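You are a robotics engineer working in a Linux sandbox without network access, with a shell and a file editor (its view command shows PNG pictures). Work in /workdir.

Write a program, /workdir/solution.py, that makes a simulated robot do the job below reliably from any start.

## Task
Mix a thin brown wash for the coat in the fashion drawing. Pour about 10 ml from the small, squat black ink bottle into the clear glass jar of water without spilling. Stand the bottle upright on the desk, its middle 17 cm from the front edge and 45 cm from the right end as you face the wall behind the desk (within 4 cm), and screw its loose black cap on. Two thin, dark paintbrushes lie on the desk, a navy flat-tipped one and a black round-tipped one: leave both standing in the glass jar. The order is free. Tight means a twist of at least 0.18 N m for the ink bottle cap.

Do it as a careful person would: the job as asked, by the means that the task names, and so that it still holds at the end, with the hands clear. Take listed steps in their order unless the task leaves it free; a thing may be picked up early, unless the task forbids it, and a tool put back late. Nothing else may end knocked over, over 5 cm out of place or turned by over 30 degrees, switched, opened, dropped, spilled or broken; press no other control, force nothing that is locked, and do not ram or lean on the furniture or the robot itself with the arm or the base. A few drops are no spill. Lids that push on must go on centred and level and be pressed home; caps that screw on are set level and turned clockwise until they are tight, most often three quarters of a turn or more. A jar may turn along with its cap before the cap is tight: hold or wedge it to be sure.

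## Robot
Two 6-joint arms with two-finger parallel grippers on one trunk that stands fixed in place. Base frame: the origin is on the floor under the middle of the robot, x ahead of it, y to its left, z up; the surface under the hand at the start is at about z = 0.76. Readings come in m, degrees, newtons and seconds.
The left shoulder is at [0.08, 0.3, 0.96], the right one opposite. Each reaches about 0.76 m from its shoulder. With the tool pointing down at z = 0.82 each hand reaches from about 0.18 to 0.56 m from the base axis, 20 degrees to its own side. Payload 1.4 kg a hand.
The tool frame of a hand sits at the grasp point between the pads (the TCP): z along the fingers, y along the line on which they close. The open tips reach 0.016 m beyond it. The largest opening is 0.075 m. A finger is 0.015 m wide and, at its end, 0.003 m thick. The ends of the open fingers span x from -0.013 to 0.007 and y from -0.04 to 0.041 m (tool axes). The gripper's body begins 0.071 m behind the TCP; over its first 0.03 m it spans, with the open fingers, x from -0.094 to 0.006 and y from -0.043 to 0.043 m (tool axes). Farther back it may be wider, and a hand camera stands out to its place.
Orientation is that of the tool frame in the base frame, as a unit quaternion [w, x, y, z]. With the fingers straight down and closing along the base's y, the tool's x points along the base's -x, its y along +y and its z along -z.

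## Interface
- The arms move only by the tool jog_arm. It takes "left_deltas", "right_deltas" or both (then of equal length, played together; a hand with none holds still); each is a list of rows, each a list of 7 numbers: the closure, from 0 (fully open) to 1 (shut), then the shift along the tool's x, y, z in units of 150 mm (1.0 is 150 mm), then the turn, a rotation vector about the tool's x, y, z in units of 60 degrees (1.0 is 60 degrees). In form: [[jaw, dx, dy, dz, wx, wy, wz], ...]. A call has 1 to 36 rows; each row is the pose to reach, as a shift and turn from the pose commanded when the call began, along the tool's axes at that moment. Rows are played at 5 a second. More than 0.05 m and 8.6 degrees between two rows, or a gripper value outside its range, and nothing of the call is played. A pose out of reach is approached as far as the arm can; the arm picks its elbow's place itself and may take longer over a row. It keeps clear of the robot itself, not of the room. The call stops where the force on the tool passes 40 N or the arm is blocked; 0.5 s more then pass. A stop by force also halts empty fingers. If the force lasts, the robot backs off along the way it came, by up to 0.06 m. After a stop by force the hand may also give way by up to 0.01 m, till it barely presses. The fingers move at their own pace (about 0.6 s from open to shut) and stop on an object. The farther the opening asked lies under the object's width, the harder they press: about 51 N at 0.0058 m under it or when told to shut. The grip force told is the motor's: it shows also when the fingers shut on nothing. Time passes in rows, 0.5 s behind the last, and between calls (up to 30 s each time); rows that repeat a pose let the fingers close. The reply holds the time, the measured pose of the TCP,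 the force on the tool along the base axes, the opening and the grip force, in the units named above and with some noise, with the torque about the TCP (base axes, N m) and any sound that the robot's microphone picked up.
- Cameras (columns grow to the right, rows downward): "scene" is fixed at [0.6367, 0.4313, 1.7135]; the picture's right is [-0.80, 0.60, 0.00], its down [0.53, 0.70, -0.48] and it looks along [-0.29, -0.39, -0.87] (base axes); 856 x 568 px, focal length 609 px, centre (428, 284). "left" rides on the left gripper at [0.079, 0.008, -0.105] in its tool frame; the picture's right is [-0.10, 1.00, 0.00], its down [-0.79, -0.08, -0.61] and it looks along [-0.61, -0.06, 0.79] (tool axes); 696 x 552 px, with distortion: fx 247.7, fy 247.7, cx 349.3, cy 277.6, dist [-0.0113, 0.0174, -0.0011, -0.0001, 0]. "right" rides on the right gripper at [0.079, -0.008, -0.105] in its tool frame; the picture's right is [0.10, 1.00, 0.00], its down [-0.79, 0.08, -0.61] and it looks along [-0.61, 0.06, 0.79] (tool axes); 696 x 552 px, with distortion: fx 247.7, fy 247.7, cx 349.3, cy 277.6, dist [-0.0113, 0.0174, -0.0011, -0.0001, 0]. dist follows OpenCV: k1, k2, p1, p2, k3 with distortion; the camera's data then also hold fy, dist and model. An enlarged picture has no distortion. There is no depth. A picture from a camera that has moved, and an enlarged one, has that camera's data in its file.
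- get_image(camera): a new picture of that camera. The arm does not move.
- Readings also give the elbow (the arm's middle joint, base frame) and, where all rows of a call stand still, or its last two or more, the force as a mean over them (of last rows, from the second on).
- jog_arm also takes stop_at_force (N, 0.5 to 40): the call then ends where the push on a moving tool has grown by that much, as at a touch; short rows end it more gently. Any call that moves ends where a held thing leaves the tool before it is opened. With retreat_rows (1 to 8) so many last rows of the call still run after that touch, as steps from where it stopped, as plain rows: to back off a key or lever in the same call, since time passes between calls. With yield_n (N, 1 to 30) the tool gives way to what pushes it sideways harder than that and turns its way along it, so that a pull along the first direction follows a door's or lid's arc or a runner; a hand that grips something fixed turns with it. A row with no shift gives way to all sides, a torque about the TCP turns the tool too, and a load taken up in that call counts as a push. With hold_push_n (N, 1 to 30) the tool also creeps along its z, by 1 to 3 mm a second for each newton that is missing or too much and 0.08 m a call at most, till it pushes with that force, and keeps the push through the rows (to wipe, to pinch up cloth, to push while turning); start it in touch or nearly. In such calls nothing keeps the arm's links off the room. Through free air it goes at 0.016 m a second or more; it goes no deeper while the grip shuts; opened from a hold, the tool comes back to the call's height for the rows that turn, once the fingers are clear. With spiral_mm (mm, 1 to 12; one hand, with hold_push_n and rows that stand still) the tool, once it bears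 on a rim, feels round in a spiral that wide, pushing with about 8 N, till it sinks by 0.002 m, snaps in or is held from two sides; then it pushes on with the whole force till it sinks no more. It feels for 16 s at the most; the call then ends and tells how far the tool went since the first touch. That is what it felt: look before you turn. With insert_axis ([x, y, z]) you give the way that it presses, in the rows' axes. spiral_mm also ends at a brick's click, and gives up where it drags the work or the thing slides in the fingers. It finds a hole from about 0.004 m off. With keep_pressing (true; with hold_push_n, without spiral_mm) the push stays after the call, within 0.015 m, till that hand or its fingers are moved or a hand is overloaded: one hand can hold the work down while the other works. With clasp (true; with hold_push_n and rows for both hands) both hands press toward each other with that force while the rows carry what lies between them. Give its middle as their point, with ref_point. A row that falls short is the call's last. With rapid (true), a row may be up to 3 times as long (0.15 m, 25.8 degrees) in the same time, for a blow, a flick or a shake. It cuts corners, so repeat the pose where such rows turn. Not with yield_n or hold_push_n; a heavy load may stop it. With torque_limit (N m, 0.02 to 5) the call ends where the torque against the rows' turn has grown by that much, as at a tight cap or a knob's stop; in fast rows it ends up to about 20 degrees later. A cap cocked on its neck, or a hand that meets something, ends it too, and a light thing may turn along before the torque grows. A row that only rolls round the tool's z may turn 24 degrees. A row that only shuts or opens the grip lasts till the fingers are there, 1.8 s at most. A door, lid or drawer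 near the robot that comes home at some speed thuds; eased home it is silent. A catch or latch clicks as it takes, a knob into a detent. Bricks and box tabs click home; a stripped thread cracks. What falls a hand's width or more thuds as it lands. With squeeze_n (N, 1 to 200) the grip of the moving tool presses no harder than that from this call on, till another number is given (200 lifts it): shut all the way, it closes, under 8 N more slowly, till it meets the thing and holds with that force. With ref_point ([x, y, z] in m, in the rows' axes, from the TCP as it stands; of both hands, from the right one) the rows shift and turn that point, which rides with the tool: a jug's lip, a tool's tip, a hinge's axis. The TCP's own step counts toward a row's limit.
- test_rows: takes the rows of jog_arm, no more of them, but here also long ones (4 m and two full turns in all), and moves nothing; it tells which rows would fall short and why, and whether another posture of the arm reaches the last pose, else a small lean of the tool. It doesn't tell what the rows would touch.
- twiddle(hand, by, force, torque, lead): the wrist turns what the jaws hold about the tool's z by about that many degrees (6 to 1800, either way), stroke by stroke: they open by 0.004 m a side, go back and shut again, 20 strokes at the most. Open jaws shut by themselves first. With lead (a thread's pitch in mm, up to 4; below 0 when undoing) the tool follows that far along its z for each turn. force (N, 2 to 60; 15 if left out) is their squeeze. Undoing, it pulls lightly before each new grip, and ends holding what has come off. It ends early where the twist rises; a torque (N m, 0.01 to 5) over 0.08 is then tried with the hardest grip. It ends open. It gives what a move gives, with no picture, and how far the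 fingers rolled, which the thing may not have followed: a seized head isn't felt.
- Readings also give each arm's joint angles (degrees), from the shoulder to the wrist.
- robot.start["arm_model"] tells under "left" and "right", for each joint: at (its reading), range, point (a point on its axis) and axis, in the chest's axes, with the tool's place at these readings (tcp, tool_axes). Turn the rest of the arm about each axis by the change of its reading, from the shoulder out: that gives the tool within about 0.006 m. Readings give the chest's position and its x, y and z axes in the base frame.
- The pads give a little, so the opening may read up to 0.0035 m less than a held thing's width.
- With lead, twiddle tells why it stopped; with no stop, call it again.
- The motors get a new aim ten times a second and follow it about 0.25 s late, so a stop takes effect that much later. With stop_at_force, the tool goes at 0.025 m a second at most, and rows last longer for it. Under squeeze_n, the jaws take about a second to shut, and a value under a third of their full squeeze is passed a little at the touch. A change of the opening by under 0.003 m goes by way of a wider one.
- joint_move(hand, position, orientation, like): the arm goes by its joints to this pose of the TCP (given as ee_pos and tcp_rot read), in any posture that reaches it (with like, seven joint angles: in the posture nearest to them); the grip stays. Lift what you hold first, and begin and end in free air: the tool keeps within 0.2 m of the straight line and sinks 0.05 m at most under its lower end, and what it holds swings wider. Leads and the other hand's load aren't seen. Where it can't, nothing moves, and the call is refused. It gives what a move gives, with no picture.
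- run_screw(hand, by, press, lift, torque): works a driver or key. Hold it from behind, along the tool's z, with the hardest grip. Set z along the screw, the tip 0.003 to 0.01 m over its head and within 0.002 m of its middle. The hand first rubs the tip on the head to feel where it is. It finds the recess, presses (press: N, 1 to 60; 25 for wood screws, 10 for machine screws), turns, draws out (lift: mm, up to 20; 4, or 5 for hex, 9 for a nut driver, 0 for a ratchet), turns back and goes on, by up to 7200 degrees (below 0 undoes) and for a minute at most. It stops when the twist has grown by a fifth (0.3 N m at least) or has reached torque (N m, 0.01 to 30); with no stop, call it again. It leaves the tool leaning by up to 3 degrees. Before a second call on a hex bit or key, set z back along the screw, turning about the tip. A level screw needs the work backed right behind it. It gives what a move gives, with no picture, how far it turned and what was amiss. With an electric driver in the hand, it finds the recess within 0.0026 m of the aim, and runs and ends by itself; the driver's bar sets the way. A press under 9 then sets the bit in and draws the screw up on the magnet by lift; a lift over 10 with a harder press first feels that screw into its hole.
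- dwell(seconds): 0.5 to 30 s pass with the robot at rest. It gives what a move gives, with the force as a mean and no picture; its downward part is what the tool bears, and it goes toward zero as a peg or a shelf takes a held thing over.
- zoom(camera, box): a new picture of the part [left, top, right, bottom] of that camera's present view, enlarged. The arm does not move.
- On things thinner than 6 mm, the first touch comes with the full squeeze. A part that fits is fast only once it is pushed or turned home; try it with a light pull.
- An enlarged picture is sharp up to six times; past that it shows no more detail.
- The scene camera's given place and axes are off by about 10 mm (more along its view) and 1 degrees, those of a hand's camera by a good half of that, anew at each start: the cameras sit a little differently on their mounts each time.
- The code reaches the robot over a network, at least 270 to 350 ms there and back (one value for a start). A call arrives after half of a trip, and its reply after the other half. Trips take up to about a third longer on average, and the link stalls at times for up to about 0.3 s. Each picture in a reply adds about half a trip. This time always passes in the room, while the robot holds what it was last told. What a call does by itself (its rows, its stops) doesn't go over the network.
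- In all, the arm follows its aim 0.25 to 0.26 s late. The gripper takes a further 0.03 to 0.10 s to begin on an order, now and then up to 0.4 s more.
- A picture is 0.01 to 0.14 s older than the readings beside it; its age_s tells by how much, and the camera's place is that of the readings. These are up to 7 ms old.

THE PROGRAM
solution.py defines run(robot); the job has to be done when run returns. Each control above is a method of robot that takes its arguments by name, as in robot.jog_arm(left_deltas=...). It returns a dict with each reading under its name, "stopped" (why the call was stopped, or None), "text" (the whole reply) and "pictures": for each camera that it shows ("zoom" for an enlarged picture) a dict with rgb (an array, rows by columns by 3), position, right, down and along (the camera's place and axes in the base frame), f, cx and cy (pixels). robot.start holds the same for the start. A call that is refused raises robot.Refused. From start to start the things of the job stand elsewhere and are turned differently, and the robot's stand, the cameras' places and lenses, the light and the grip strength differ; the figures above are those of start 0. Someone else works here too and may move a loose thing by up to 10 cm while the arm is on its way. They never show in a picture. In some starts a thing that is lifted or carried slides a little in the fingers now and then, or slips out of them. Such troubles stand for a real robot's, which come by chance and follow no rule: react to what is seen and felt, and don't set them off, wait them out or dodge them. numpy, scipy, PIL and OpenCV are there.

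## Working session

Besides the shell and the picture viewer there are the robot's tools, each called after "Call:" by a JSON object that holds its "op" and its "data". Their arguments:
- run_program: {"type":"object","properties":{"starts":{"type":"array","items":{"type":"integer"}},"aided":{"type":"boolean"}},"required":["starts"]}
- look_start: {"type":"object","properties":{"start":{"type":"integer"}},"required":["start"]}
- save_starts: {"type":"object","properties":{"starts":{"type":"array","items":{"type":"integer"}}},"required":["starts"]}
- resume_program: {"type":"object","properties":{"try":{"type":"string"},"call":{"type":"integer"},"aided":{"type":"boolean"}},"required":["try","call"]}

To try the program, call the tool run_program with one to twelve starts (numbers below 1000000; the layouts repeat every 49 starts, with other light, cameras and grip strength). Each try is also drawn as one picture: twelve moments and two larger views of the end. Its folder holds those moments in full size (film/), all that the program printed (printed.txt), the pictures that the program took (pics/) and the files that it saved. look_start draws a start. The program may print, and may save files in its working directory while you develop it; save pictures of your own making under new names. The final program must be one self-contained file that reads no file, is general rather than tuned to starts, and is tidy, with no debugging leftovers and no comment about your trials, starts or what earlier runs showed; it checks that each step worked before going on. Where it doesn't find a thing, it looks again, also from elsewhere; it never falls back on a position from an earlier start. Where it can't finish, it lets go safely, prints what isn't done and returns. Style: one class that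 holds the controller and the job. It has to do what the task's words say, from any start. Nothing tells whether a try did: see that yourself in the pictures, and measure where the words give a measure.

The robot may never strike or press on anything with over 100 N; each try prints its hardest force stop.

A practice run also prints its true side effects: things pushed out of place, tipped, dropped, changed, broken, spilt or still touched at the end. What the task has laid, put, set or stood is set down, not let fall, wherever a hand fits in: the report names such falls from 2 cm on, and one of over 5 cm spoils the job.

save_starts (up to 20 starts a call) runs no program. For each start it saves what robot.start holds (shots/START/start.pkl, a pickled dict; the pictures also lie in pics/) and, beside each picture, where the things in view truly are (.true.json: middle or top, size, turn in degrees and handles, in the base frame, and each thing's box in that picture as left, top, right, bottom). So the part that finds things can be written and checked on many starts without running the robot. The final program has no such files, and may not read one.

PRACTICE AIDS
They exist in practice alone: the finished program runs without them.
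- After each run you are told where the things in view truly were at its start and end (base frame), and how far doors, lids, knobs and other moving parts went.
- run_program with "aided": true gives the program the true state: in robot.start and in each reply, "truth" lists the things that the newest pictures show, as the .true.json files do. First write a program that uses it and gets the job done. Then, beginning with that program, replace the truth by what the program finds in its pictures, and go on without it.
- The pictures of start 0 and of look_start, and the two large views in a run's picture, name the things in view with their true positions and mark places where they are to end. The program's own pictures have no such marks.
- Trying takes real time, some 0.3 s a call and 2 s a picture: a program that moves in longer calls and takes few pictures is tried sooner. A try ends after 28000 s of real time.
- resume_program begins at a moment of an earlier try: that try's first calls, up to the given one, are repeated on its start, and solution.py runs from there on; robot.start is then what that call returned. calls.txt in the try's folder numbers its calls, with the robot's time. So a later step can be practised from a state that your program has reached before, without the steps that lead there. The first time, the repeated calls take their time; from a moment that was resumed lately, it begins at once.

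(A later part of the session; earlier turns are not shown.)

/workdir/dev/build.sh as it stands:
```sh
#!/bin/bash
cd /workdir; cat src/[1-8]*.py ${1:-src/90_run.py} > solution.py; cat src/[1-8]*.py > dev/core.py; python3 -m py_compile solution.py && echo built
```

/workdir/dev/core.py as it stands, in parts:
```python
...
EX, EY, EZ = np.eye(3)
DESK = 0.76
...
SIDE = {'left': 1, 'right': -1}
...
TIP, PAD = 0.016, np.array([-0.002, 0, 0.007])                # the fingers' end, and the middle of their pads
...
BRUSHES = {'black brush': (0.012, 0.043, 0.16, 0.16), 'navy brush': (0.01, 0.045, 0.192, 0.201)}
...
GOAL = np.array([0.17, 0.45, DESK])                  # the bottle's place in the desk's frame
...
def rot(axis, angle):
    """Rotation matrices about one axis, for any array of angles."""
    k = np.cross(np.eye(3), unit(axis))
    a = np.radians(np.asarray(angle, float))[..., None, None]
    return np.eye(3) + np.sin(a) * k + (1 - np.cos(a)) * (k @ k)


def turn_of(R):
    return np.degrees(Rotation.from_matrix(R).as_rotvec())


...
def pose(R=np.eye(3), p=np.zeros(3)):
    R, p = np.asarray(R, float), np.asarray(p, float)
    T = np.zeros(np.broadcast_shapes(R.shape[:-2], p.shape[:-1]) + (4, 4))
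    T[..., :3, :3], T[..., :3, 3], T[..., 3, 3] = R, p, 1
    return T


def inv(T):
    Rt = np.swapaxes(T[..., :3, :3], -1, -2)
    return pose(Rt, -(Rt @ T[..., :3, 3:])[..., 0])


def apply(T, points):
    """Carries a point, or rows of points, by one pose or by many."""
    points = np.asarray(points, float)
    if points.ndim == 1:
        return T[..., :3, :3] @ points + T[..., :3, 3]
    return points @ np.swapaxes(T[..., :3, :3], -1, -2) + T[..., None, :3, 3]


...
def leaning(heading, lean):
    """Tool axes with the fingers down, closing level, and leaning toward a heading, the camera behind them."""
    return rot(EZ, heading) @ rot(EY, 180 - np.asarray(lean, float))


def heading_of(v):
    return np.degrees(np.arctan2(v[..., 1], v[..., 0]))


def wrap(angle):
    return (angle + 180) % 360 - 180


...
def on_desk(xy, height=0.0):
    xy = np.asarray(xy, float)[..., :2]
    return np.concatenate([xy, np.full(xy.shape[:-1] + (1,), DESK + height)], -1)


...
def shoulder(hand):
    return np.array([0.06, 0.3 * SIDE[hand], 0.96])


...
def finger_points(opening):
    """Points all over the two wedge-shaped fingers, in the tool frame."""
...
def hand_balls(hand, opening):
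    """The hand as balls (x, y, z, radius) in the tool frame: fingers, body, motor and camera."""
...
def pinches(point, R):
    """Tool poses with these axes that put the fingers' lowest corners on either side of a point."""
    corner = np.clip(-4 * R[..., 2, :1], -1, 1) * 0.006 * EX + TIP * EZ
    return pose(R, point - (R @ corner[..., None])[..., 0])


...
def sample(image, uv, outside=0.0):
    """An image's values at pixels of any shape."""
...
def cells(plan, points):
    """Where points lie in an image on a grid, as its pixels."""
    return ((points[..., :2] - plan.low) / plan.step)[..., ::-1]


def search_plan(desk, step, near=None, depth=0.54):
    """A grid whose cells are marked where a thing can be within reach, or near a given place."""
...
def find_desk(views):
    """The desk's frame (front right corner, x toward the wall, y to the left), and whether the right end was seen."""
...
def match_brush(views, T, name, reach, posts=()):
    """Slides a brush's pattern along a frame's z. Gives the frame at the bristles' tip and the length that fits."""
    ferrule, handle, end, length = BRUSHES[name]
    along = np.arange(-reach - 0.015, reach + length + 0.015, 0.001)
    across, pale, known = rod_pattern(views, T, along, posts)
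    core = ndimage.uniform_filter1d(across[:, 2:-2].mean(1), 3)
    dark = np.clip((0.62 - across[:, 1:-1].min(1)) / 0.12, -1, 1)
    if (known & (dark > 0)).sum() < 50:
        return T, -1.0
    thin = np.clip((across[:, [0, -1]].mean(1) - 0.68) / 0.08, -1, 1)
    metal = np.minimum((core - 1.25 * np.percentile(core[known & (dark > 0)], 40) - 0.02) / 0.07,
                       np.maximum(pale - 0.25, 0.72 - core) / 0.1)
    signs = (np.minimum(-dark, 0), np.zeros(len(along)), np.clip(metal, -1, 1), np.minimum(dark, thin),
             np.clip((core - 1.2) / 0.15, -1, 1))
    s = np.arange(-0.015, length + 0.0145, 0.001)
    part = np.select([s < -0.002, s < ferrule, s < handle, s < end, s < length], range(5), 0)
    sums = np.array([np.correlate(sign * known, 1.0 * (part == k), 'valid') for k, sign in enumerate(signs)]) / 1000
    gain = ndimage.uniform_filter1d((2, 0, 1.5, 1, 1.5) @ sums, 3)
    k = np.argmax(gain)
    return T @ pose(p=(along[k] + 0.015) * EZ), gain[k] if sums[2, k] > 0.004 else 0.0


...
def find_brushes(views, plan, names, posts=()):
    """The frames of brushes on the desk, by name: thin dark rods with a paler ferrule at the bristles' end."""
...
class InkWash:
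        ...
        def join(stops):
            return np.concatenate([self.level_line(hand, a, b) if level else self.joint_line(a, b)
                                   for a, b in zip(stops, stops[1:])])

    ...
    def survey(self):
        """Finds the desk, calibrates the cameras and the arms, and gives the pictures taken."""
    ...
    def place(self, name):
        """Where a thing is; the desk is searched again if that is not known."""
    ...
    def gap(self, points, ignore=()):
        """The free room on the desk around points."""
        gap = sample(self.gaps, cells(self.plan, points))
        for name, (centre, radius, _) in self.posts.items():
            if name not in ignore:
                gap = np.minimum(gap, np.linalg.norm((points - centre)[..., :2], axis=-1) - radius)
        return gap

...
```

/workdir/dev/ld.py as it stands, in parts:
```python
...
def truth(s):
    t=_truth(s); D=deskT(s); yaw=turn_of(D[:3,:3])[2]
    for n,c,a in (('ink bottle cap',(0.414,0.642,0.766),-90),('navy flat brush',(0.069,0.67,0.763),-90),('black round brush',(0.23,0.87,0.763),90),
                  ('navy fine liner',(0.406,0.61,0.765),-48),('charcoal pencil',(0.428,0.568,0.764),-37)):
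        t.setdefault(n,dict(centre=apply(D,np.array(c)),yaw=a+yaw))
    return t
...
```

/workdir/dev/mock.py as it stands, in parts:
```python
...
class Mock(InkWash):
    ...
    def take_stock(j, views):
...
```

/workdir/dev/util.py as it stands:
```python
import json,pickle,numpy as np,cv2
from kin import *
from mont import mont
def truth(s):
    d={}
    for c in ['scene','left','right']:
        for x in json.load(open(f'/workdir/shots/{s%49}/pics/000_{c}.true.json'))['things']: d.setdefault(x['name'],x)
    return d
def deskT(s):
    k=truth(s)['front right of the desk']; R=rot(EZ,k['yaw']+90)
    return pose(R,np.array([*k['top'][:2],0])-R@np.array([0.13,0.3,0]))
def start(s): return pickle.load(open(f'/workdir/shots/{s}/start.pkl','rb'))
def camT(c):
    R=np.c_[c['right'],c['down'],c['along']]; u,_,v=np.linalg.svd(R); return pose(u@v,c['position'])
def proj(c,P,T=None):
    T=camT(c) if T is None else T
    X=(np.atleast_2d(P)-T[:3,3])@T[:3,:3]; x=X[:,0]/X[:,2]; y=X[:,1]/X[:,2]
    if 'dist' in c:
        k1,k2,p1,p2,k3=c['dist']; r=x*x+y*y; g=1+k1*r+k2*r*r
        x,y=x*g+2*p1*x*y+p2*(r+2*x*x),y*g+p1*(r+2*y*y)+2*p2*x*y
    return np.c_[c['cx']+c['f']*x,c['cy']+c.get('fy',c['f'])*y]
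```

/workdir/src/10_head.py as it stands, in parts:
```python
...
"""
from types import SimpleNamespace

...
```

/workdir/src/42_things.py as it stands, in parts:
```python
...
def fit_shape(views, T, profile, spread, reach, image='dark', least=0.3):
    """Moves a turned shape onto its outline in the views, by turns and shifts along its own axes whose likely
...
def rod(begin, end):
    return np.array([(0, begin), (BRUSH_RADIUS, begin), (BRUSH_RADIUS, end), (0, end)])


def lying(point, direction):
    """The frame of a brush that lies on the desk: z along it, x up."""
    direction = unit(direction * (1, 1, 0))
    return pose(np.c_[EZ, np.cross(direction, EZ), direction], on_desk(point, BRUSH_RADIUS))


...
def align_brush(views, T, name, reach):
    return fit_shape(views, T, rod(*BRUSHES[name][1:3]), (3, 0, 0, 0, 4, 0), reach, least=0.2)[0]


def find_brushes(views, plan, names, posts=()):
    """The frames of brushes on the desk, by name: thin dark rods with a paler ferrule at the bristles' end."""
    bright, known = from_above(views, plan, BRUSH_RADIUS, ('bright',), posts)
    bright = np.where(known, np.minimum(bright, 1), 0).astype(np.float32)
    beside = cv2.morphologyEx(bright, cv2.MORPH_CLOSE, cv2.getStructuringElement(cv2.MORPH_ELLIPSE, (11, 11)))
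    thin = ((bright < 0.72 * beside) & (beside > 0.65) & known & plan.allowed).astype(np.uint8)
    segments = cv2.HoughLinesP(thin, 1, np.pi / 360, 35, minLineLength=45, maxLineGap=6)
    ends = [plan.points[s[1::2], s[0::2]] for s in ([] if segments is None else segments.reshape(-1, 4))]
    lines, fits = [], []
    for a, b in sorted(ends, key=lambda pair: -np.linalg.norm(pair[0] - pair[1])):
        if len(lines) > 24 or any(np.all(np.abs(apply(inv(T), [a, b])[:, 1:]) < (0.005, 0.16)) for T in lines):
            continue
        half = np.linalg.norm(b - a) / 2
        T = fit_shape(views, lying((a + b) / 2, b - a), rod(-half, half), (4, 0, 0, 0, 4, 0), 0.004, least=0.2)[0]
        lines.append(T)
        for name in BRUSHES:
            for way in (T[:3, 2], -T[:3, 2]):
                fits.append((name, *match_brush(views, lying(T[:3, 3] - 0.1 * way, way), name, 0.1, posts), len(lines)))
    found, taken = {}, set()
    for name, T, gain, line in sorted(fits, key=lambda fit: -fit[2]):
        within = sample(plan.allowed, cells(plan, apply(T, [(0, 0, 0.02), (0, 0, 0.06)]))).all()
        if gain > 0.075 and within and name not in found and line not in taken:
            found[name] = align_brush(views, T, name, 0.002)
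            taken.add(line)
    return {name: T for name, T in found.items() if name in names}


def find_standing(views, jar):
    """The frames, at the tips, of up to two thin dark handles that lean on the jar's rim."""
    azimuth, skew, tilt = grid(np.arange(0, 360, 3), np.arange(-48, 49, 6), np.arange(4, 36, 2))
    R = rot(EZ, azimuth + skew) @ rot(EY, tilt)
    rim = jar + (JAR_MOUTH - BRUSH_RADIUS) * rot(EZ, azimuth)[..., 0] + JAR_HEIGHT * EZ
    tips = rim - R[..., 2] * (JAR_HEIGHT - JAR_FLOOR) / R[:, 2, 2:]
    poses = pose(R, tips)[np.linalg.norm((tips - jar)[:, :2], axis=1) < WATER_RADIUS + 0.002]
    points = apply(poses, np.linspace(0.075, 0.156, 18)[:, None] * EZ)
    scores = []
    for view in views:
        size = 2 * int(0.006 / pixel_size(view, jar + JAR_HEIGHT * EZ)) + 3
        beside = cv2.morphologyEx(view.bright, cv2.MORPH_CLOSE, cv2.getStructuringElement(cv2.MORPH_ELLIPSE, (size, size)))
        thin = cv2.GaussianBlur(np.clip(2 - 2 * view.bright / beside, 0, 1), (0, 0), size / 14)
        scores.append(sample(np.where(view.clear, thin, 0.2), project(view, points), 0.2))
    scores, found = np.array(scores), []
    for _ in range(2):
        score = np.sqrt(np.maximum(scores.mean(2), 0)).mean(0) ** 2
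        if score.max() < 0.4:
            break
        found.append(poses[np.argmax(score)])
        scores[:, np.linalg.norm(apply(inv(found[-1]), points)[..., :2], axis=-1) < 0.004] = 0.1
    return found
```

View /workdir/view/a.png

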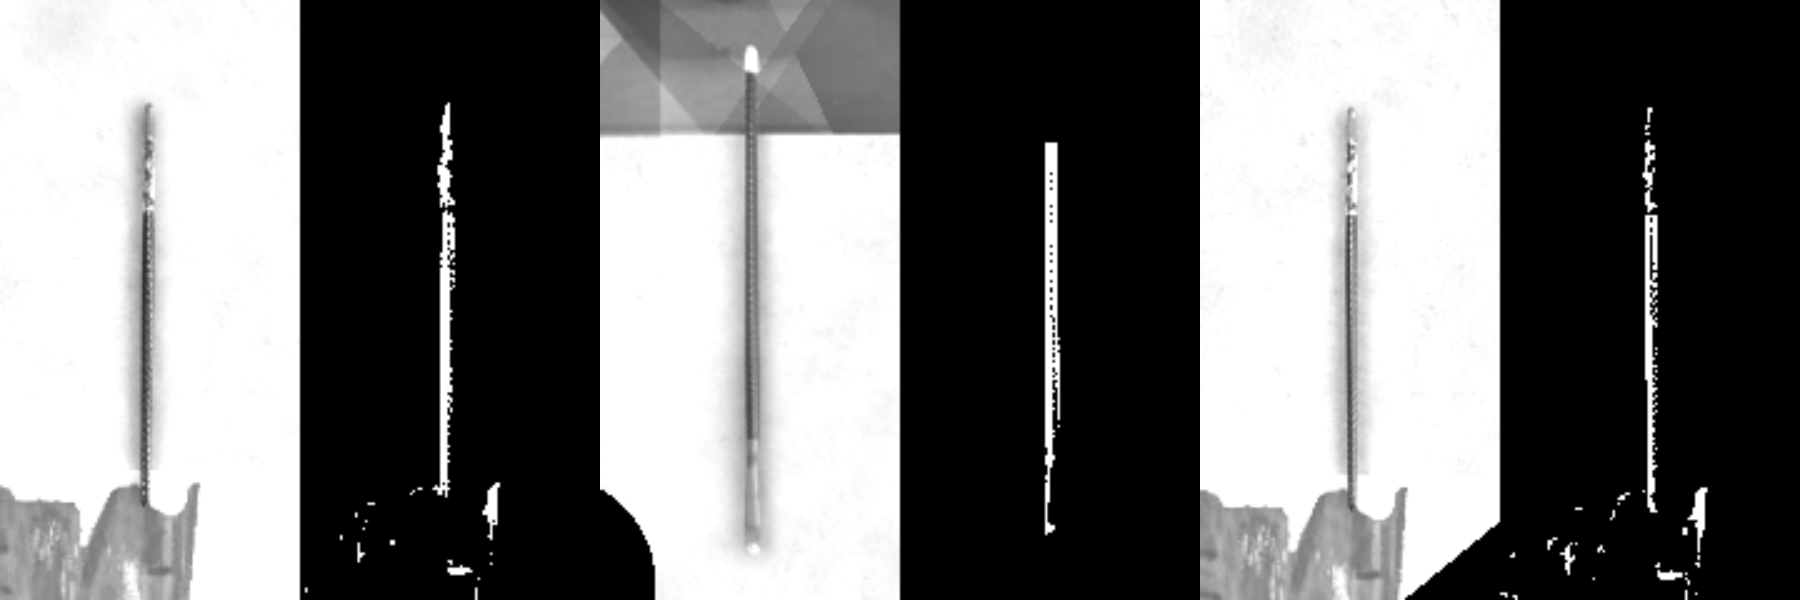

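```bash
cd /workdir && python3 - <<'EOF'
p='src/42_things.py'; s=open(p).read()
s=s.replace("""    metal = np.minimum((core - 1.25 * np.percentile(core[known & (dark > 0)], 40) - 0.02) / 0.07,
                       np.maximum(pale - 0.25, 0.72 - core) / 0.1)""","""    metal = np.minimum((core - np.percentile(core[known & (dark > 0)], 40) - 0.06) / 0.06,
                       np.maximum(pale - 0.25, 0.72 - core) / 0.1)""")
s=s.replace("gain[k] if sums[2, k] > 0.004 else 0.0","gain[k] if sums[2, k] > -0.004 else 0.0")
open(p,'w').write(s)
EOF
dev/build.sh; cat > dev/t8.py <<'EOF'
from ld import *
import core,time
mb=core.match_brush
def match_brush(*a,**k):
    r=mb(*a,**k); LOG.append((r[1],a[2][0],r[0])); return r
core.match_brush=match_brush
for s in map(int,sys.argv[1:]):
    job,ex=survey(s); t=truth(s); E,ok=find_desk([ex['whole']]+ex['tiles']+ex['views']); G=E@inv(deskT(s))
    jar=on_desk(apply(G,np.array(t['jar of clean water']['centre'])))
    for tag,views in (('all',ex['tiles']+ex['views']),('til',ex['tiles']),('hnd',ex['views'])):
        t0=time.time(); LOG=[]; print(s,tag,end=' ')
        f=find_brushes(views,search_plan(E,0.001,depth=0.44),list(BRUSHES),[(jar,0.043,DESK+0.066)])
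        for n,m in (('navy flat brush','navy brush'),('black round brush','black brush')):
            c=apply(G,np.array(t[n]['centre'])); a=rot(EZ,t[n]['yaw']-90)[:,0]@G[:3,:3].T
            print(m[0],*((np.round((apply(f[m],np.array((0,0,BRUSHES[m][3]/2)))-c)*1000)[:2],'%.1f'%wrap(heading_of(f[m][:3,2])-heading_of(a))) if m in f else ('NONE',)),end=' ')
        print(' %.1fs'%(time.time()-t0), ' '.join('%s%.0f(%.2f,%.2f)'%(n,x*1000,*apply(inv(E),p[:3,3])[:2]) for x,n,p in sorted(LOG,key=lambda r:-r[0])[:8] if x>0.03),flush=True)
EOF
export OMP_NUM_THREADS=1; (dev/py dev/t8.py 0 9 2 15 19 > /tmp/a.txt &  dev/py dev/t8.py 24 32 35 43 47 > /tmp/b.txt; wait); cat /tmp/a.txt /tmp/b.txt
```

```text
built
0 all n [-1.  0.] -0.2 b [2. 0.] 0.4  6.4s n199(0.17,0.67) b146(0.15,0.87) b125(0.17,0.67) n118(0.15,0.87) b106(0.48,0.64) b89(0.33,0.87) b78(0.33,0.41) b59(0.35,0.09)
0 til n [181. 201.] -179.7 b [-143. -201.] 179.8  1.8s n162(0.15,0.87) n162(0.18,0.67) b161(0.15,0.87) b137(0.17,0.67) b110(0.33,0.87) n108(-0.06,0.67) b104(-0.04,0.67) n79(0.34,0.87)
0 hnd n [0. 0.] -0.1 b [ 3. -0.] 0.3  4.2s n206(0.17,0.67) b150(0.15,0.87) b133(0.17,0.67) n125(0.54,0.05) n122(0.15,0.87) b86(0.33,0.87) b81(0.34,0.08) b76(0.53,0.05)
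9 all n [ 4. -2.] -0.0 b [7. 1.] 0.2  6.1s n210(0.17,0.67) b162(0.16,0.87) b137(-0.03,0.67) b134(0.17,0.67) n134(0.15,0.87) n123(0.54,0.94) b114(0.46,0.94) n100(-0.04,0.67)
9 til n [ 4. -2.] 0.0 b [7. 0.] 0.6  1.7s n184(0.17,0.67) b162(0.16,0.86) b133(-0.03,0.67) n132(0.14,0.86) n131(0.54,0.94) n120(-0.03,0.67) b112(0.53,0.94) b109(0.48,0.63)
9 hnd n [ 4. -2.] -0.1 b [ 7. -0.] 0.2  4.3s n196(0.17,0.67) b151(0.16,0.87) b147(-0.03,0.67) b141(0.17,0.67) n123(0.15,0.87) n104(-0.03,0.67) b72(0.31,1.10) b72(0.33,0.87)
2 all n [-1.  0.] -0.1 b [4. 0.] 0.0  6.6s n209(0.17,0.67) b160(0.15,0.87) b133(0.17,0.67) n129(0.15,0.87) b50(0.43,0.62) b35(0.39,0.51) b34(0.31,0.52) b34(0.39,0.51)
2 til n [-0.  0.] -0.1 b [4. 0.] 0.0  1.7s n207(0.17,0.67) b162(0.14,0.67) b154(0.15,0.87) n132(0.15,0.87) n132(-0.07,0.67) b114(0.48,0.64) b89(-0.06,0.67) b58(0.48,0.63)
2 hnd n [1. 0.] -0.0 b [-2.  0.] 0.0  4.5s n203(0.17,0.67) b155(0.15,0.87) b147(-0.02,0.67) b134(0.17,0.67) n132(-0.03,0.67) n123(0.14,0.87) b97(0.32,0.87) n57(0.55,0.11)
15 all n [-1. -2.] 0.1 b [ 2. -2.] 0.5  6.2s n189(0.17,0.67) b138(0.15,0.87) b135(0.17,0.67) b120(-0.03,0.67) n115(0.14,0.87) n114(-0.04,0.67) b95(0.32,0.87) b67(0.33,0.41)
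15 til n [-3. -2.] 0.1 b [ 2. -2.] 0.4  1.5s n170(0.17,0.67) b162(0.16,0.67) b143(0.15,0.87) n121(0.14,0.87) n115(-0.05,0.67) b106(0.48,0.64) n105(0.50,0.66) b98(0.30,0.41)
15 hnd n [ 1. -2.] 0.2 b [ 2. -2.] 0.7  4.3s n187(0.17,0.67) b156(0.15,0.87) b153(-0.02,0.67) n149(-0.02,0.67) b135(0.17,0.67) n127(0.14,0.87) n112(0.58,0.08) b84(0.56,0.08)
19 all n [-0. -1.] 0.1 b [ 4. -1.] 0.7  5.5s n196(0.17,0.67) b135(0.15,0.87) b131(0.17,0.67) n95(0.14,0.87) b69(0.35,0.56) n41(0.59,0.05) b32(0.50,0.01)
19 til n [ 302. -122.] -138.4 b [-181. -195.] 179.8  1.5s b118(0.14,0.67) n102(0.17,0.67) n94(0.30,0.49) b82(0.30,0.49) b52(0.52,0.12) n52(0.55,0.11)
19 hnd n [-0. -1.] 0.1 b [ 4. -1.] 0.4  4.0s n207(0.17,0.67) b161(0.15,0.87) n139(0.14,0.87) b133(0.17,0.67) n123(0.33,0.87) b117(0.32,0.87) b92(0.47,0.94) n66(0.50,0.94)
24 all n [ 0. -2.] 0.0 b [ 3. -2.] 0.5  6.2s n202(0.17,0.67) b157(0.15,0.87) n137(0.14,0.87) b133(0.17,0.67) n124(0.54,0.94) b113(0.54,0.94) b52(0.30,0.42) n50(0.30,0.43)
24 til n [ 0. -2.] -0.0 b [ 4. -2.] -0.4  1.8s n188(0.17,0.67) b162(0.15,0.87) b152(0.31,0.87) n135(0.14,0.87) n134(0.54,0.94) b131(0.17,0.67) b124(0.15,0.87) b122(0.54,0.94)
24 hnd n [ 1. -2.] 0.1 b [-6. -2.] 0.0  4.2s n208(0.17,0.67) b153(0.14,0.87) b141(-0.03,0.67) b134(0.17,0.67) n127(-0.03,0.67) n115(0.14,0.87) b102(0.32,0.87) b101(0.33,0.41)
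32 all n [-2. -5.] 0.1 b [ 1. -7.] 0.6  4.8s n205(0.17,0.66) b153(0.16,0.86) b140(0.17,0.66) n135(-0.04,0.67) b125(-0.03,0.67) n122(0.15,0.86) b86(0.32,0.24) n50(0.32,0.23)
32 til n [-3. -4.] -0.0 b [ 1. -7.] 0.5  0.7s n210(0.17,0.66) b144(0.16,0.86) b136(0.17,0.66) n135(-0.04,0.67) n129(0.15,0.86) b107(-0.04,0.67) b98(0.35,0.23) b81(0.42,0.60)
32 hnd n [-3. -4.] 0.1 b [-2. -5.] 0.2  4.1s n198(0.17,0.66) b157(0.15,0.86) b142(0.17,0.66) b133(-0.03,0.66) n122(0.15,0.86) n121(-0.03,0.67) b120(0.32,0.24) b107(0.33,0.87)
35 all n [0. 0.] -0.1 b [4. 0.] 0.2  6.3s n209(0.17,0.67) b143(0.14,0.67) b143(0.15,0.87) n115(0.15,0.87) b105(-0.03,0.67) b71(0.47,0.66) n36(0.47,0.66)
35 til n [0. 0.] -0.1 b [-2.  0.] 0.2  1.8s n185(0.17,0.67) b163(0.15,0.67) b132(0.15,0.87) n123(-0.06,0.67) n109(0.15,0.87) b91(0.30,0.43) b88(0.48,0.64) n79(0.30,0.43)
35 hnd n [0. 0.] -0.1 b [ 3. -0.] 0.3  4.2s n208(0.17,0.67) b158(-0.03,0.67) b158(0.15,0.87) n141(-0.03,0.67) b133(0.17,0.67) n127(0.14,0.87) b101(0.33,0.87) n90(0.54,0.05)
43 all n [ 3. -2.] 0.3 b [ 3. -1.] 0.5  6.5s n196(0.17,0.67) b159(0.15,0.87) n140(0.49,0.94) b132(0.17,0.67) n129(0.12,0.87) n127(-0.06,0.67) b123(-0.02,0.67) b105(0.46,0.94)
43 til n [ 3. -2.] 0.2 b [ 3. -1.] 0.2  1.9s b148(0.15,0.87) n122(0.17,0.67) n121(0.12,0.87) b109(0.12,0.67) b105(-0.07,0.67) n105(-0.06,0.67) b89(0.33,0.40) b86(0.48,0.64)
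43 hnd n [-77. 422.] 89.6 b [ 3. -1.] 0.6  4.6s n171(0.30,1.13) n170(0.18,0.67) n165(0.49,0.94) b159(0.15,0.87) b148(0.17,0.67) b141(-0.01,0.67) n129(0.12,0.87) n123(-0.03,0.67)
47 all n [-2. -0.] -0.0 b [ 2. -0.] 0.2  6.1s n208(0.17,0.67) b162(0.14,0.67) b156(0.15,0.87) n129(0.15,0.87) b105(0.48,0.63) b46(0.34,0.09)
47 til n [-2. -0.] -0.0 b [ 2. -0.] 0.2  1.9s n171(0.17,0.67) b163(0.16,0.67) b152(0.15,0.87) n129(0.15,0.87) b115(0.47,0.63) n108(-0.06,0.67) b103(-0.04,0.67) n68(0.47,0.63)
47 hnd n [-0. -1.] 0.6 b [ 3. -0.] 0.2  4.3s n202(0.17,0.67) b147(0.15,0.87) b133(0.17,0.67) b131(-0.03,0.67) n125(0.15,0.87) b103(0.32,0.87) n97(-0.04,0.67) n91(0.54,0.11)
```

```bash
cd /workdir && python3 - <<'EOF'
p='src/42_things.py'; s=open(p).read()
a=s.index("    lines, fits = [], []\n"); b=s.index("def find_standing")
s=s[:a]+'''    lines, fits = [], {name: [(0.1, None, name)] for name in names}
    for a, b in sorted(ends, key=lambda pair: -np.linalg.norm(pair[0] - pair[1])):
        if len(lines) > 24 or any(np.all(np.abs(apply(inv(T), [a, b])[:, 1:]) < (0.005, 0.16)) for T in lines):
            continue
        half = np.linalg.norm(b - a) / 2
        line = fit_shape(views, lying((a + b) / 2, b - a), rod(-half, half), (4, 0, 0, 0, 4, 0), 0.004, least=0.2)[0]
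        lines.append(line)
        for name, way in product(names, (line[:3, 2], -line[:3, 2])):
            T, gain = match_brush(views, lying(line[:3, 3] - 0.1 * way, way), name, 0.1, posts)
            if sample(plan.allowed, cells(plan, apply(T, [(0, 0, 0.02), (0, 0, 0.06)]))).all():
                fits[name].append((gain, T, len(lines)))
    choices = [choice for choice in product(*fits.values()) if len({fit[2] for fit in choice}) == len(choice)]
    best = max(choices, key=lambda choice: sum(fit[0] for fit in choice))
    return {name: align_brush(views, T, name, 0.002) for name, (_, T, _) in zip(names, best) if T is not None}


'''+s[b:]
open(p,'w').write(s)
p='src/10_head.py'; s=open(p).read()
s=s.replace("from types import SimpleNamespace","from itertools import product\nfrom types import SimpleNamespace")
open(p,'w').write(s)
EOF
dev/build.sh; export OMP_NUM_THREADS=1; (dev/py dev/t8.py 0 9 2 15 19 > /tmp/a.txt &  dev/py dev/t8.py 24 32 35 43 47 > /tmp/b.txt; wait); cat /tmp/a.txt /tmp/b.txt | cut -c1-60; cat dev/t13.py; dev/py dev/t13.py
```

```text
built
0 all n [-1.  0.] -0.2 b [2. 0.] 0.4  6.1s n199(0.17,0.67) b
0 til n [9. 0.] -0.2 b [ 3. -1.] -0.1  1.7s n162(0.15,0.87) 
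0 hnd n [0. 0.] -0.1 b [ 3. -0.] 0.3  4.0s n206(0.17,0.67) b
9 all n [ 4. -2.] -0.0 b [7. 1.] 0.2  5.8s n210(0.17,0.67) b
9 til n [ 4. -2.] 0.0 b [7. 0.] 0.6  1.6s n184(0.17,0.67) b1
9 hnd n [ 4. -2.] -0.1 b [ 7. -0.] 0.2  4.1s n196(0.17,0.67)
2 all n [-1.  0.] -0.1 b [4. 0.] 0.0  6.2s n209(0.17,0.67) b
2 til n [-0.  0.] -0.1 b [4. 0.] 0.0  1.6s n207(0.17,0.67) b
2 hnd n [1. 0.] -0.0 b [-2.  0.] 0.0  4.3s n203(0.17,0.67) b
15 all n [-1. -2.] 0.1 b [ 2. -2.] 0.5  6.1s n189(0.17,0.67)
15 til n [-3. -2.] 0.1 b [ 2. -2.] 0.4  1.5s n170(0.17,0.67)
15 hnd n [ 1. -2.] 0.2 b [ 2. -2.] 0.7  4.0s n187(0.17,0.67)
19 all n [-0. -1.] 0.1 b [ 4. -1.] 0.7  5.1s n196(0.17,0.67)
19 til n NONE b [-181. -195.] 179.8  1.4s b118(0.14,0.67) n1
19 hnd n [-0. -1.] 0.1 b [ 4. -1.] 0.4  3.7s n207(0.17,0.67)
24 all n [ 0. -2.] 0.0 b [ 3. -2.] 0.5  6.0s n202(0.17,0.67)
24 til n [ 0. -2.] -0.0 b [ 4. -2.] -0.4  1.7s n188(0.17,0.6
24 hnd n [ 1. -2.] 0.1 b [-6. -2.] 0.0  3.9s n208(0.17,0.67)
32 all n [-2. -5.] 0.1 b [ 1. -7.] 0.6  4.5s n205(0.17,0.66)
32 til n [-3. -4.] -0.0 b [ 1. -7.] 0.5  0.7s n210(0.17,0.66
32 hnd n [-3. -4.] 0.1 b [-2. -5.] 0.2  4.0s n198(0.17,0.66)
35 all n [0. 0.] -0.1 b [4. 0.] 0.2  5.9s n209(0.17,0.67) b1
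35 til n [0. 0.] -0.1 b [-2.  0.] 0.2  1.7s n185(0.17,0.67) 
35 hnd n [0. 0.] -0.1 b [ 3. -0.] 0.3  4.0s n208(0.17,0.67) 
43 all n [ 3. -2.] 0.3 b [ 3. -1.] 0.5  6.2s n196(0.17,0.67)
43 til n [ 3. -2.] 0.2 b [ 3. -1.] 0.2  1.9s b148(0.15,0.87)
43 hnd n [-77. 422.] 89.6 b [ 3. -1.] 0.6  4.6s n171(0.30,1.
47 all n [-2. -0.] -0.0 b [ 2. -0.] 0.2  5.7s n208(0.17,0.67
47 til n [-2. -0.] -0.0 b [ 2. -0.] 0.2  1.8s n171(0.17,0.67
47 hnd n [-0. -1.] 0.6 b [ 3. -0.] 0.2  4.0s n202(0.17,0.67)
from mock import *
for s in range(49):
    j=Mock(s); j.desk=deskT(s); j.take_stock(None)
    d=lambda p:'%4.2f/%4.2f'%tuple(np.linalg.norm((p-shoulder(h))[:2]) for h in SIDE)
    L=lambda p:np.round(apply(inv(j.desk),p)[:2],2)
    sc=[]
    for h in SIDE:
        sc.append(max(j.best_pour(h,j.grasped('bottle',j.where['bottle'],j.bottle_grasps(l)[0],0.045))[0] for l in (-8,0,8)))
    print(s,'yaw%3.0f'%turn_of(j.desk[:3,:3])[2],'jar',d(j.place('jar')),L(j.place('jar')),'bot',d(j.place('bottle')),L(j.place('bottle')),'cap',d(j.place('cap')),'goal',d(apply(j.desk,GOAL)),'pour',np.round(sc,1))Traceback (most recent call last):
  File "/workdir/dev/t13.py", line 8, in <module>
    sc.append(max(j.best_pour(h,j.grasped('bottle',j.where['bottle'],j.bottle_grasps(l)[0],0.045))[0] for l in (-8,0,8)))
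              ~~~^^^^^^^^^^^^^^^^^^^^^^^^^^^^^^^^^^^^^^^^^^^^^^^^^^^^^^^^^^^^^^^^^^^^^^^^^^^^^^^^^^^^^^^^^^^^^^^^^^^^^^^
  File "/workdir/dev/t13.py", line 8, in <genexpr>
    sc.append(max(j.best_pour(h,j.grasped('bottle',j.where['bottle'],j.bottle_grasps(l)[0],0.045))[0] for l in (-8,0,8)))
                                                                     ^^^^^^^^^^^^^^^
AttributeError: 'Mock' object has no attribute 'bottle_grasps'
```

```bash
cd /workdir && cat > dev/t13.py <<'EOF'
from mock import *
for s in range(49):
    j=Mock(s); j.desk=deskT(s); j.take_stock(None)
    d=lambda p:'%4.2f/%4.2f'%tuple(np.linalg.norm((p-shoulder(h))[:2]) for h in SIDE)
    L=lambda p:np.round(apply(inv(j.desk),p)[:2],2)
    g=apply(j.desk,GOAL)
    print(s,'yaw%3.0f'%turn_of(j.desk[:3,:3])[2],'jar',d(j.place('jar')),L(j.place('jar')),'bot',d(j.place('bottle')),L(j.place('bottle')),'cap',d(j.place('cap')),'goal',np.round(g[:2],2),d(g),'gap %.3f'%j.gap(g[None],['bottle'])[0], 'nav',d(apply(j.where['navy brush'],0.16*EZ)),'blk',d(apply(j.where['black brush'],0.135*EZ)))
EOF
OMP_NUM_THREADS=1 dev/py dev/t13.py
```

```text
0 yaw  0 jar 0.45/0.50 [0.18 0.59] bot 0.63/0.40 [0.19 0.35] cap 0.64/0.72 goal [ 0.42 -0.1 ] 0.54/0.41 gap 0.096 nav 0.27/0.46 blk 0.48/0.78
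1 yaw  0 jar 0.41/0.65 [0.16 0.76] bot 0.70/0.48 [0.23 0.33] cap 0.69/0.76 goal [ 0.47 -0.1 ] 0.57/0.46 gap 0.132 nav 0.31/0.49 blk 0.53/0.82
2 yaw  0 jar 0.49/0.41 [0.09 0.54] bot 0.71/0.47 [0.22 0.36] cap 0.70/0.74 goal [ 0.47 -0.15] 0.61/0.44 gap 0.081 nav 0.34/0.45 blk 0.53/0.78
3 yaw  0 jar 0.47/0.57 [0.23 0.64] bot 0.55/0.49 [0.23 0.5 ] cap 0.64/0.72 goal [ 0.42 -0.1 ] 0.54/0.41 gap 0.132 nav 0.27/0.46 blk 0.48/0.78
4 yaw  0 jar 0.49/0.59 [0.2  0.74] bot 0.80/0.44 [0.19 0.28] cap 0.72/0.72 goal [ 0.47 -0.2 ] 0.65/0.42 gap 0.132 nav 0.37/0.41 blk 0.54/0.74
5 yaw 45 jar 0.60/0.46 [0.1  0.57] bot 0.85/0.68 [0.21 0.32] cap 0.61/0.74 goal [ 0.62 -0.16] 0.72/0.57 gap 0.094 nav 0.51/0.34 blk 0.35/0.62
6 yaw  0 jar 0.46/0.48 [0.12 0.56] bot 0.74/0.46 [0.22 0.27] cap 0.69/0.76 goal [ 0.47 -0.1 ] 0.57/0.46 gap 0.078 nav 0.31/0.49 blk 0.53/0.82
7 yaw  0 jar 0.51/0.43 [0.17 0.54] bot 0.68/0.38 [0.19 0.33] cap 0.66/0.69 goal [ 0.42 -0.15] 0.58/0.39 gap 0.048 nav 0.30/0.42 blk 0.48/0.75
8 yaw  0 jar 0.48/0.58 [0.19 0.73] bot 0.74/0.45 [0.21 0.36] cap 0.72/0.72 goal [ 0.47 -0.2 ] 0.65/0.42 gap 0.132 nav 0.37/0.41 blk 0.54/0.74
9 yaw 45 jar 0.59/0.46 [0.11 0.58] bot 0.83/0.67 [0.21 0.34] cap 0.61/0.74 goal [ 0.62 -0.16] 0.72/0.57 gap 0.097 nav 0.51/0.34 blk 0.35/0.62
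10 yaw  0 jar 0.35/0.60 [0.15 0.75] bot 0.67/0.39 [0.2 0.3] cap 0.64/0.72 goal [ 0.42 -0.1 ] 0.54/0.41 gap 0.132 nav 0.27/0.46 blk 0.48/0.78
11 yaw  0 jar 0.39/0.55 [0.16 0.73] bot 0.74/0.40 [0.21 0.28] cap 0.66/0.69 goal [ 0.42 -0.15] 0.58/0.39 gap 0.132 nav 0.30/0.42 blk 0.48/0.75
12 yaw  0 jar 0.54/0.48 [0.22 0.54] bot 0.76/0.42 [0.22 0.26] cap 0.66/0.69 goal [ 0.42 -0.15] 0.58/0.39 gap 0.065 nav 0.30/0.42 blk 0.48/0.75
13 yaw  0 jar 0.43/0.48 [0.2  0.59] bot 0.68/0.35 [0.21 0.26] cap 0.59/0.68 goal [ 0.37 -0.1 ] 0.51/0.37 gap 0.099 nav 0.23/0.45 blk 0.43/0.75
14 yaw  0 jar 0.48/0.44 [0.16 0.57] bot 0.76/0.41 [0.22 0.27] cap 0.66/0.69 goal [ 0.42 -0.15] 0.58/0.39 gap 0.076 nav 0.30/0.42 blk 0.48/0.75
15 yaw  0 jar 0.49/0.54 [0.23 0.65] bot 0.76/0.39 [0.2  0.24] cap 0.66/0.69 goal [ 0.42 -0.15] 0.58/0.39 gap 0.132 nav 0.30/0.42 blk 0.48/0.75
16 yaw  0 jar 0.47/0.49 [0.14 0.57] bot 0.68/0.47 [0.22 0.35] cap 0.69/0.76 goal [ 0.47 -0.1 ] 0.57/0.46 gap 0.077 nav 0.31/0.49 blk 0.53/0.82
17 yaw  0 jar 0.46/0.51 [0.19 0.59] bot 0.63/0.41 [0.2  0.36] cap 0.64/0.72 goal [ 0.42 -0.1 ] 0.54/0.41 gap 0.096 nav 0.27/0.46 blk 0.48/0.78
18 yaw  0 jar 0.51/0.49 [0.21 0.54] bot 0.66/0.44 [0.24 0.34] cap 0.64/0.72 goal [ 0.42 -0.1 ] 0.54/0.41 gap 0.051 nav 0.27/0.46 blk 0.48/0.78
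19 yaw  0 jar 0.54/0.48 [0.17 0.55] bot 0.76/0.48 [0.24 0.31] cap 0.70/0.74 goal [ 0.47 -0.15] 0.61/0.44 gap 0.063 nav 0.34/0.45 blk 0.53/0.78
20 yaw  0 jar 0.47/0.49 [0.14 0.57] bot 0.76/0.47 [0.23 0.25] cap 0.69/0.76 goal [ 0.47 -0.1 ] 0.57/0.46 gap 0.083 nav 0.31/0.49 blk 0.53/0.82
21 yaw  0 jar 0.37/0.55 [0.15 0.74] bot 0.67/0.42 [0.22 0.38] cap 0.66/0.69 goal [ 0.42 -0.15] 0.58/0.39 gap 0.132 nav 0.30/0.42 blk 0.48/0.75
22 yaw  0 jar 0.51/0.52 [0.23 0.56] bot 0.64/0.43 [0.22 0.36] cap 0.64/0.72 goal [ 0.42 -0.1 ] 0.54/0.41 gap 0.083 nav 0.27/0.46 blk 0.48/0.78
23 yaw  0 jar 0.41/0.55 [0.22 0.72] bot 0.71/0.34 [0.2  0.28] cap 0.61/0.65 goal [ 0.37 -0.15] 0.55/0.34 gap 0.132 nav 0.27/0.40 blk 0.43/0.71
24 yaw  0 jar 0.47/0.62 [0.2  0.74] bot 0.77/0.48 [0.24 0.29] cap 0.70/0.74 goal [ 0.47 -0.15] 0.61/0.44 gap 0.132 nav 0.34/0.45 blk 0.53/0.78
25 yaw  0 jar 0.43/0.52 [0.22 0.73] bot 0.70/0.36 [0.22 0.35] cap 0.63/0.63 goal [ 0.37 -0.2 ] 0.59/0.33 gap 0.132 nav 0.32/0.35 blk 0.44/0.67
26 yaw  0 jar 0.45/0.60 [0.23 0.73] bot 0.75/0.39 [0.19 0.26] cap 0.66/0.69 goal [ 0.42 -0.15] 0.58/0.39 gap 0.132 nav 0.30/0.42 blk 0.48/0.75
27 yaw  0 jar 0.45/0.60 [0.23 0.73] bot 0.73/0.41 [0.22 0.3 ] cap 0.66/0.69 goal [ 0.42 -0.15] 0.58/0.39 gap 0.132 nav 0.30/0.42 blk 0.48/0.75
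28 yaw 45 jar 0.59/0.43 [0.08 0.58] bot 0.86/0.68 [0.22 0.32] cap 0.61/0.74 goal [ 0.62 -0.16] 0.72/0.57 gap 0.114 nav 0.51/0.34 blk 0.35/0.62
29 yaw 45 jar 0.56/0.44 [0.1  0.61] bot 0.83/0.66 [0.21 0.34] cap 0.61/0.74 goal [ 0.62 -0.16] 0.72/0.57 gap 0.131 nav 0.51/0.34 blk 0.35/0.62
30 yaw  0 jar 0.55/0.54 [0.21 0.59] bot 0.78/0.47 [0.23 0.27] cap 0.70/0.74 goal [ 0.47 -0.15] 0.61/0.44 gap 0.108 nav 0.34/0.45 blk 0.53/0.78
31 yaw  0 jar 0.56/0.47 [0.22 0.57] bot 0.79/0.39 [0.19 0.26] cap 0.68/0.67 goal [ 0.42 -0.2 ] 0.62/0.37 gap 0.093 nav 0.34/0.38 blk 0.49/0.71
32 yaw-45 jar 0.53/0.24 [0.08 0.61] bot 0.79/0.23 [0.23 0.36] cap 0.85/0.49 goal [ 0.23 -0.37] 0.69/0.18 gap 0.132 nav 0.45/0.29 blk 0.71/0.57
33 yaw  0 jar 0.43/0.61 [0.22 0.75] bot 0.65/0.44 [0.23 0.41] cap 0.66/0.69 goal [ 0.42 -0.15] 0.58/0.39 gap 0.132 nav 0.30/0.42 blk 0.48/0.75
34 yaw  0 jar 0.49/0.43 [0.11 0.55] bot 0.69/0.44 [0.2  0.36] cap 0.70/0.74 goal [ 0.47 -0.15] 0.61/0.44 gap 0.076 nav 0.34/0.45 blk 0.53/0.78
35 yaw  0 jar 0.55/0.44 [0.15 0.56] bot 0.81/0.48 [0.24 0.3 ] cap 0.72/0.72 goal [ 0.47 -0.2 ] 0.65/0.42 gap 0.069 nav 0.37/0.41 blk 0.54/0.74
36 yaw  0 jar 0.57/0.47 [0.23 0.56] bot 0.69/0.38 [0.19 0.37] cap 0.68/0.67 goal [ 0.42 -0.2 ] 0.62/0.37 gap 0.087 nav 0.34/0.38 blk 0.49/0.71
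37 yaw  0 jar 0.49/0.44 [0.12 0.57] bot 0.77/0.48 [0.24 0.3 ] cap 0.70/0.74 goal [ 0.47 -0.15] 0.61/0.44 gap 0.087 nav 0.34/0.45 blk 0.53/0.78
38 yaw  0 jar 0.55/0.47 [0.17 0.58] bot 0.77/0.47 [0.23 0.34] cap 0.72/0.72 goal [ 0.47 -0.2 ] 0.65/0.42 gap 0.086 nav 0.37/0.41 blk 0.54/0.74
39 yaw  0 jar 0.51/0.45 [0.14 0.6 ] bot 0.72/0.43 [0.19 0.37] cap 0.72/0.72 goal [ 0.47 -0.2 ] 0.65/0.42 gap 0.114 nav 0.37/0.41 blk 0.54/0.74
40 yaw  0 jar 0.53/0.58 [0.23 0.65] bot 0.76/0.48 [0.24 0.31] cap 0.70/0.74 goal [ 0.47 -0.15] 0.61/0.44 gap 0.132 nav 0.34/0.45 blk 0.53/0.78
41 yaw 45 jar 0.56/0.48 [0.14 0.61] bot 0.85/0.67 [0.2  0.33] cap 0.61/0.74 goal [ 0.62 -0.16] 0.72/0.57 gap 0.120 nav 0.51/0.34 blk 0.35/0.62
42 yaw  0 jar 0.38/0.57 [0.21 0.76] bot 0.62/0.38 [0.23 0.4 ] cap 0.61/0.65 goal [ 0.37 -0.15] 0.55/0.34 gap 0.132 nav 0.27/0.40 blk 0.43/0.71
43 yaw 45 jar 0.27/0.57 [0.12 0.58] bot 0.39/0.66 [0.24 0.5 ] cap 0.45/0.87 goal [0.44 0.16] 0.40/0.59 gap 0.097 nav 0.15/0.51 blk 0.29/0.85
44 yaw  0 jar 0.45/0.48 [0.12 0.62] bot 0.76/0.48 [0.24 0.31] cap 0.70/0.74 goal [ 0.47 -0.15] 0.61/0.44 gap 0.132 nav 0.34/0.45 blk 0.53/0.78
45 yaw  0 jar 0.49/0.34 [0.13 0.55] bot 0.78/0.37 [0.22 0.26] cap 0.63/0.63 goal [ 0.37 -0.2 ] 0.59/0.33 gap 0.063 nav 0.32/0.35 blk 0.44/0.67
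46 yaw  0 jar 0.54/0.47 [0.17 0.54] bot 0.76/0.47 [0.23 0.3 ] cap 0.70/0.74 goal [ 0.47 -0.15] 0.61/0.44 gap 0.052 nav 0.34/0.45 blk 0.53/0.78
47 yaw  0 jar 0.41/0.49 [0.09 0.61] bot 0.68/0.44 [0.19 0.32] cap 0.69/0.76 goal [ 0.47 -0.1 ] 0.57/0.46 gap 0.132 nav 0.31/0.49 blk 0.53/0.82
48 yaw  0 jar 0.47/0.48 [0.17 0.61] bot 0.69/0.41 [0.22 0.35] cap 0.66/0.69 goal [ 0.42 -0.15] 0.58/0.39 gap 0.116 nav 0.30/0.42 blk 0.48/0.75
```

View /workdir/start0/pics/000_scene.png

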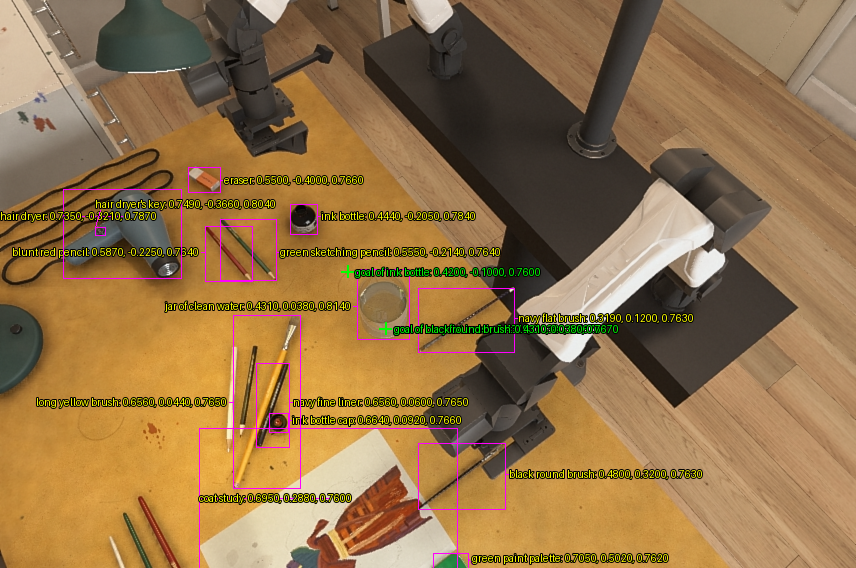

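```bash
cd /workdir && cat > dev/t19.py <<'EOF'
from ld import *
print(truth(0)['hair dryer'], deskT(0)[:3,3])
def dense(opening):
    pts=[]
    for z in np.arange(0.016,-0.055,-0.002):
        back = np.interp(z, (-0.054, -0.038, 0.016), (-0.096, -0.058, -0.007))
        thick = np.interp(z, (-0.052, -0.01, 0.016), (0.027, 0.0065, 0.003))
        for x in np.linspace(back, 0.006, 2 + int((0.006 - back) / 0.002)):
            pts += [(x, s * (opening / 2 + t), z) for s in (-1, 1) for t in np.linspace(0, thick,2+int(thick/0.003))]
    return np.array(pts)
from scipy.spatial import cKDTree
nf=len(finger_points(0))
for hl in (42,46,50,54):
  for low in (0.010,):
   for back in (0,0.004):
    H=pinches(np.array((-back,0,low)),leaning(0,hl))
    hb=hand_balls('left',0.0454); hp=apply(H,hb[:,:3]); hf=apply(H,dense(0.0454)); tree=cKDTree(hf)
    print('holder',hl,'back',back,'cam clear %.0f'%(1000*(hp[nf:,2]-hb[nf:,3]).min()), 'pad',apply(H,PAD)*1000)
    for tl in (-20,-30,-40):
        out=[]
        for a in (0,10,15,20,25):
            R=leaning(a,tl); T=pose(R,np.array((0,0,0.0425))-R@np.array((0,0,TIP)))
            tb=hand_balls('right',0.0266); tp=apply(T,tb[:,:3]); tf=apply(T,dense(0.0266))
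            g=cdist(hp,tp)-hb[:,3:]-tb[:,3]; g[:nf,:nf]=1
            out.append('%4.1f/%4.1f'%(tree.query(tf)[0].min()*1000,g.min()*1000))
        print('   turner',tl,*out,'lowest %.1f'%(tf[:,2].min()*1000))
EOF
OMP_NUM_THREADS=1 dev/py dev/t19.py
```

```text
{'name': 'hair dryer', 'centre': [0.735, -0.321, 0.787], 'size': [0.164, 0.175, 0.076], 'yaw': -91.0, 'tilt': 9, 'foot_top_z': [0.733, 0.841], 'box': [63, 189, 181, 278]} [ 0.25 -0.55  0.  ]
holder 42 back 0 cam clear 43 pad [-0.077  0.    22.041]
   turner -20  0.5/-4.2  0.1/-12.0  0.1/-15.6  0.1/-18.1  0.1/-17.9 lowest 40.1
   turner -30  0.5/10.8  0.5/ 3.6  0.4/ 0.3  0.1/-2.6  0.3/-4.4 lowest 39.0
   turner -40  3.2/24.9  0.9/19.4  0.3/15.9  0.1/12.8  0.2/10.7 lowest 34.4
holder 42 back 0.004 cam clear 43 pad [-4.077  0.    22.041]
   turner -20  0.3/-0.7  0.2/-8.3  0.1/-12.0  0.2/-15.3  0.3/-17.5 lowest 40.1
   turner -30  3.0/14.5  0.7/ 7.2  0.5/ 3.7  0.4/-0.0  0.2/-2.7 lowest 39.0
   turner -40  4.0/27.2  1.8/22.2  1.0/19.1  0.6/15.7  0.3/13.1 lowest 34.4
holder 46 back 0 cam clear 32 pad [-0.917  0.    22.007]
   turner -20  0.7/ 3.7  0.2/-3.7  0.1/-7.3  0.2/-10.8  0.2/-13.8 lowest 40.1
   turner -30  3.0/18.7  0.4/11.9  0.4/ 8.3  0.3/ 4.5  0.3/ 1.3 lowest 39.0
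   turner -40  4.0/31.7  2.0/26.2  0.6/23.6  0.6/20.3  0.6/17.3 lowest 34.4
holder 46 back 0.004 cam clear 32 pad [-4.917  0.    22.007]
   turner -20  2.4/ 7.5  0.5/ 0.1  0.2/-3.5  0.2/-7.1  0.2/-10.4 lowest 40.1
   turner -30  4.1/20.8  2.3/15.6  1.1/11.8  0.4/ 7.8  0.3/ 4.3 lowest 39.0
   turner -40  4.7/34.4  3.1/29.3  2.0/26.5  1.5/23.5  0.2/20.3 lowest 34.4
holder 50 back 0 cam clear 21 pad [-1.752  0.    21.913]
   turner -20  2.6/12.0  0.4/ 4.7  0.4/ 1.1  0.1/-2.5  0.2/-6.0 lowest 40.1
   turner -30  4.0/24.6  2.3/19.7  0.9/16.4  0.6/12.4  0.1/ 8.6 lowest 39.0
   turner -40  4.6/39.4  2.9/33.2  1.9/30.3  1.3/27.4  0.4/24.5 lowest 34.4
holder 50 back 0.004 cam clear 21 pad [-5.752  0.    21.913]
   turner -20  4.1/15.8  2.7/ 8.6  1.1/ 5.0  0.4/ 1.4  0.3/-2.3 lowest 40.1
   turner -30  4.8/26.3  3.7/23.0  3.1/19.9  2.2/16.0  0.8/12.1 lowest 39.0
   turner -40  5.3/42.6  4.3/36.5  3.5/33.4  2.7/30.5  1.8/27.6 lowest 34.4
holder 54 back 0 cam clear 10 pad [-2.579  0.    21.762]
   turner -20  4.0/18.8  2.9/13.2  1.3/ 9.6  0.5/ 5.9  0.3/ 2.1 lowest 40.1
   turner -30  4.7/31.3  3.6/26.9  2.9/23.7  2.1/20.5  0.9/16.5 lowest 39.0
   turner -40  5.2/46.7  4.0/40.3  3.4/37.2  2.5/33.8  1.7/30.2 lowest 34.4
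holder 54 back 0.004 cam clear 10 pad [-6.579  0.    21.762]
   turner -20  5.0/19.3  4.4/17.1  4.0/13.5  3.1/ 9.8  1.7/ 5.8 lowest 40.1
   turner -30  5.5/33.5  5.0/30.4  4.5/27.1  4.0/23.9  3.3/20.2 lowest 39.0
   turner -40  5.8/49.9  5.3/43.8  4.8/40.6  4.2/37.3  3.6/34.0 lowest 34.4
```

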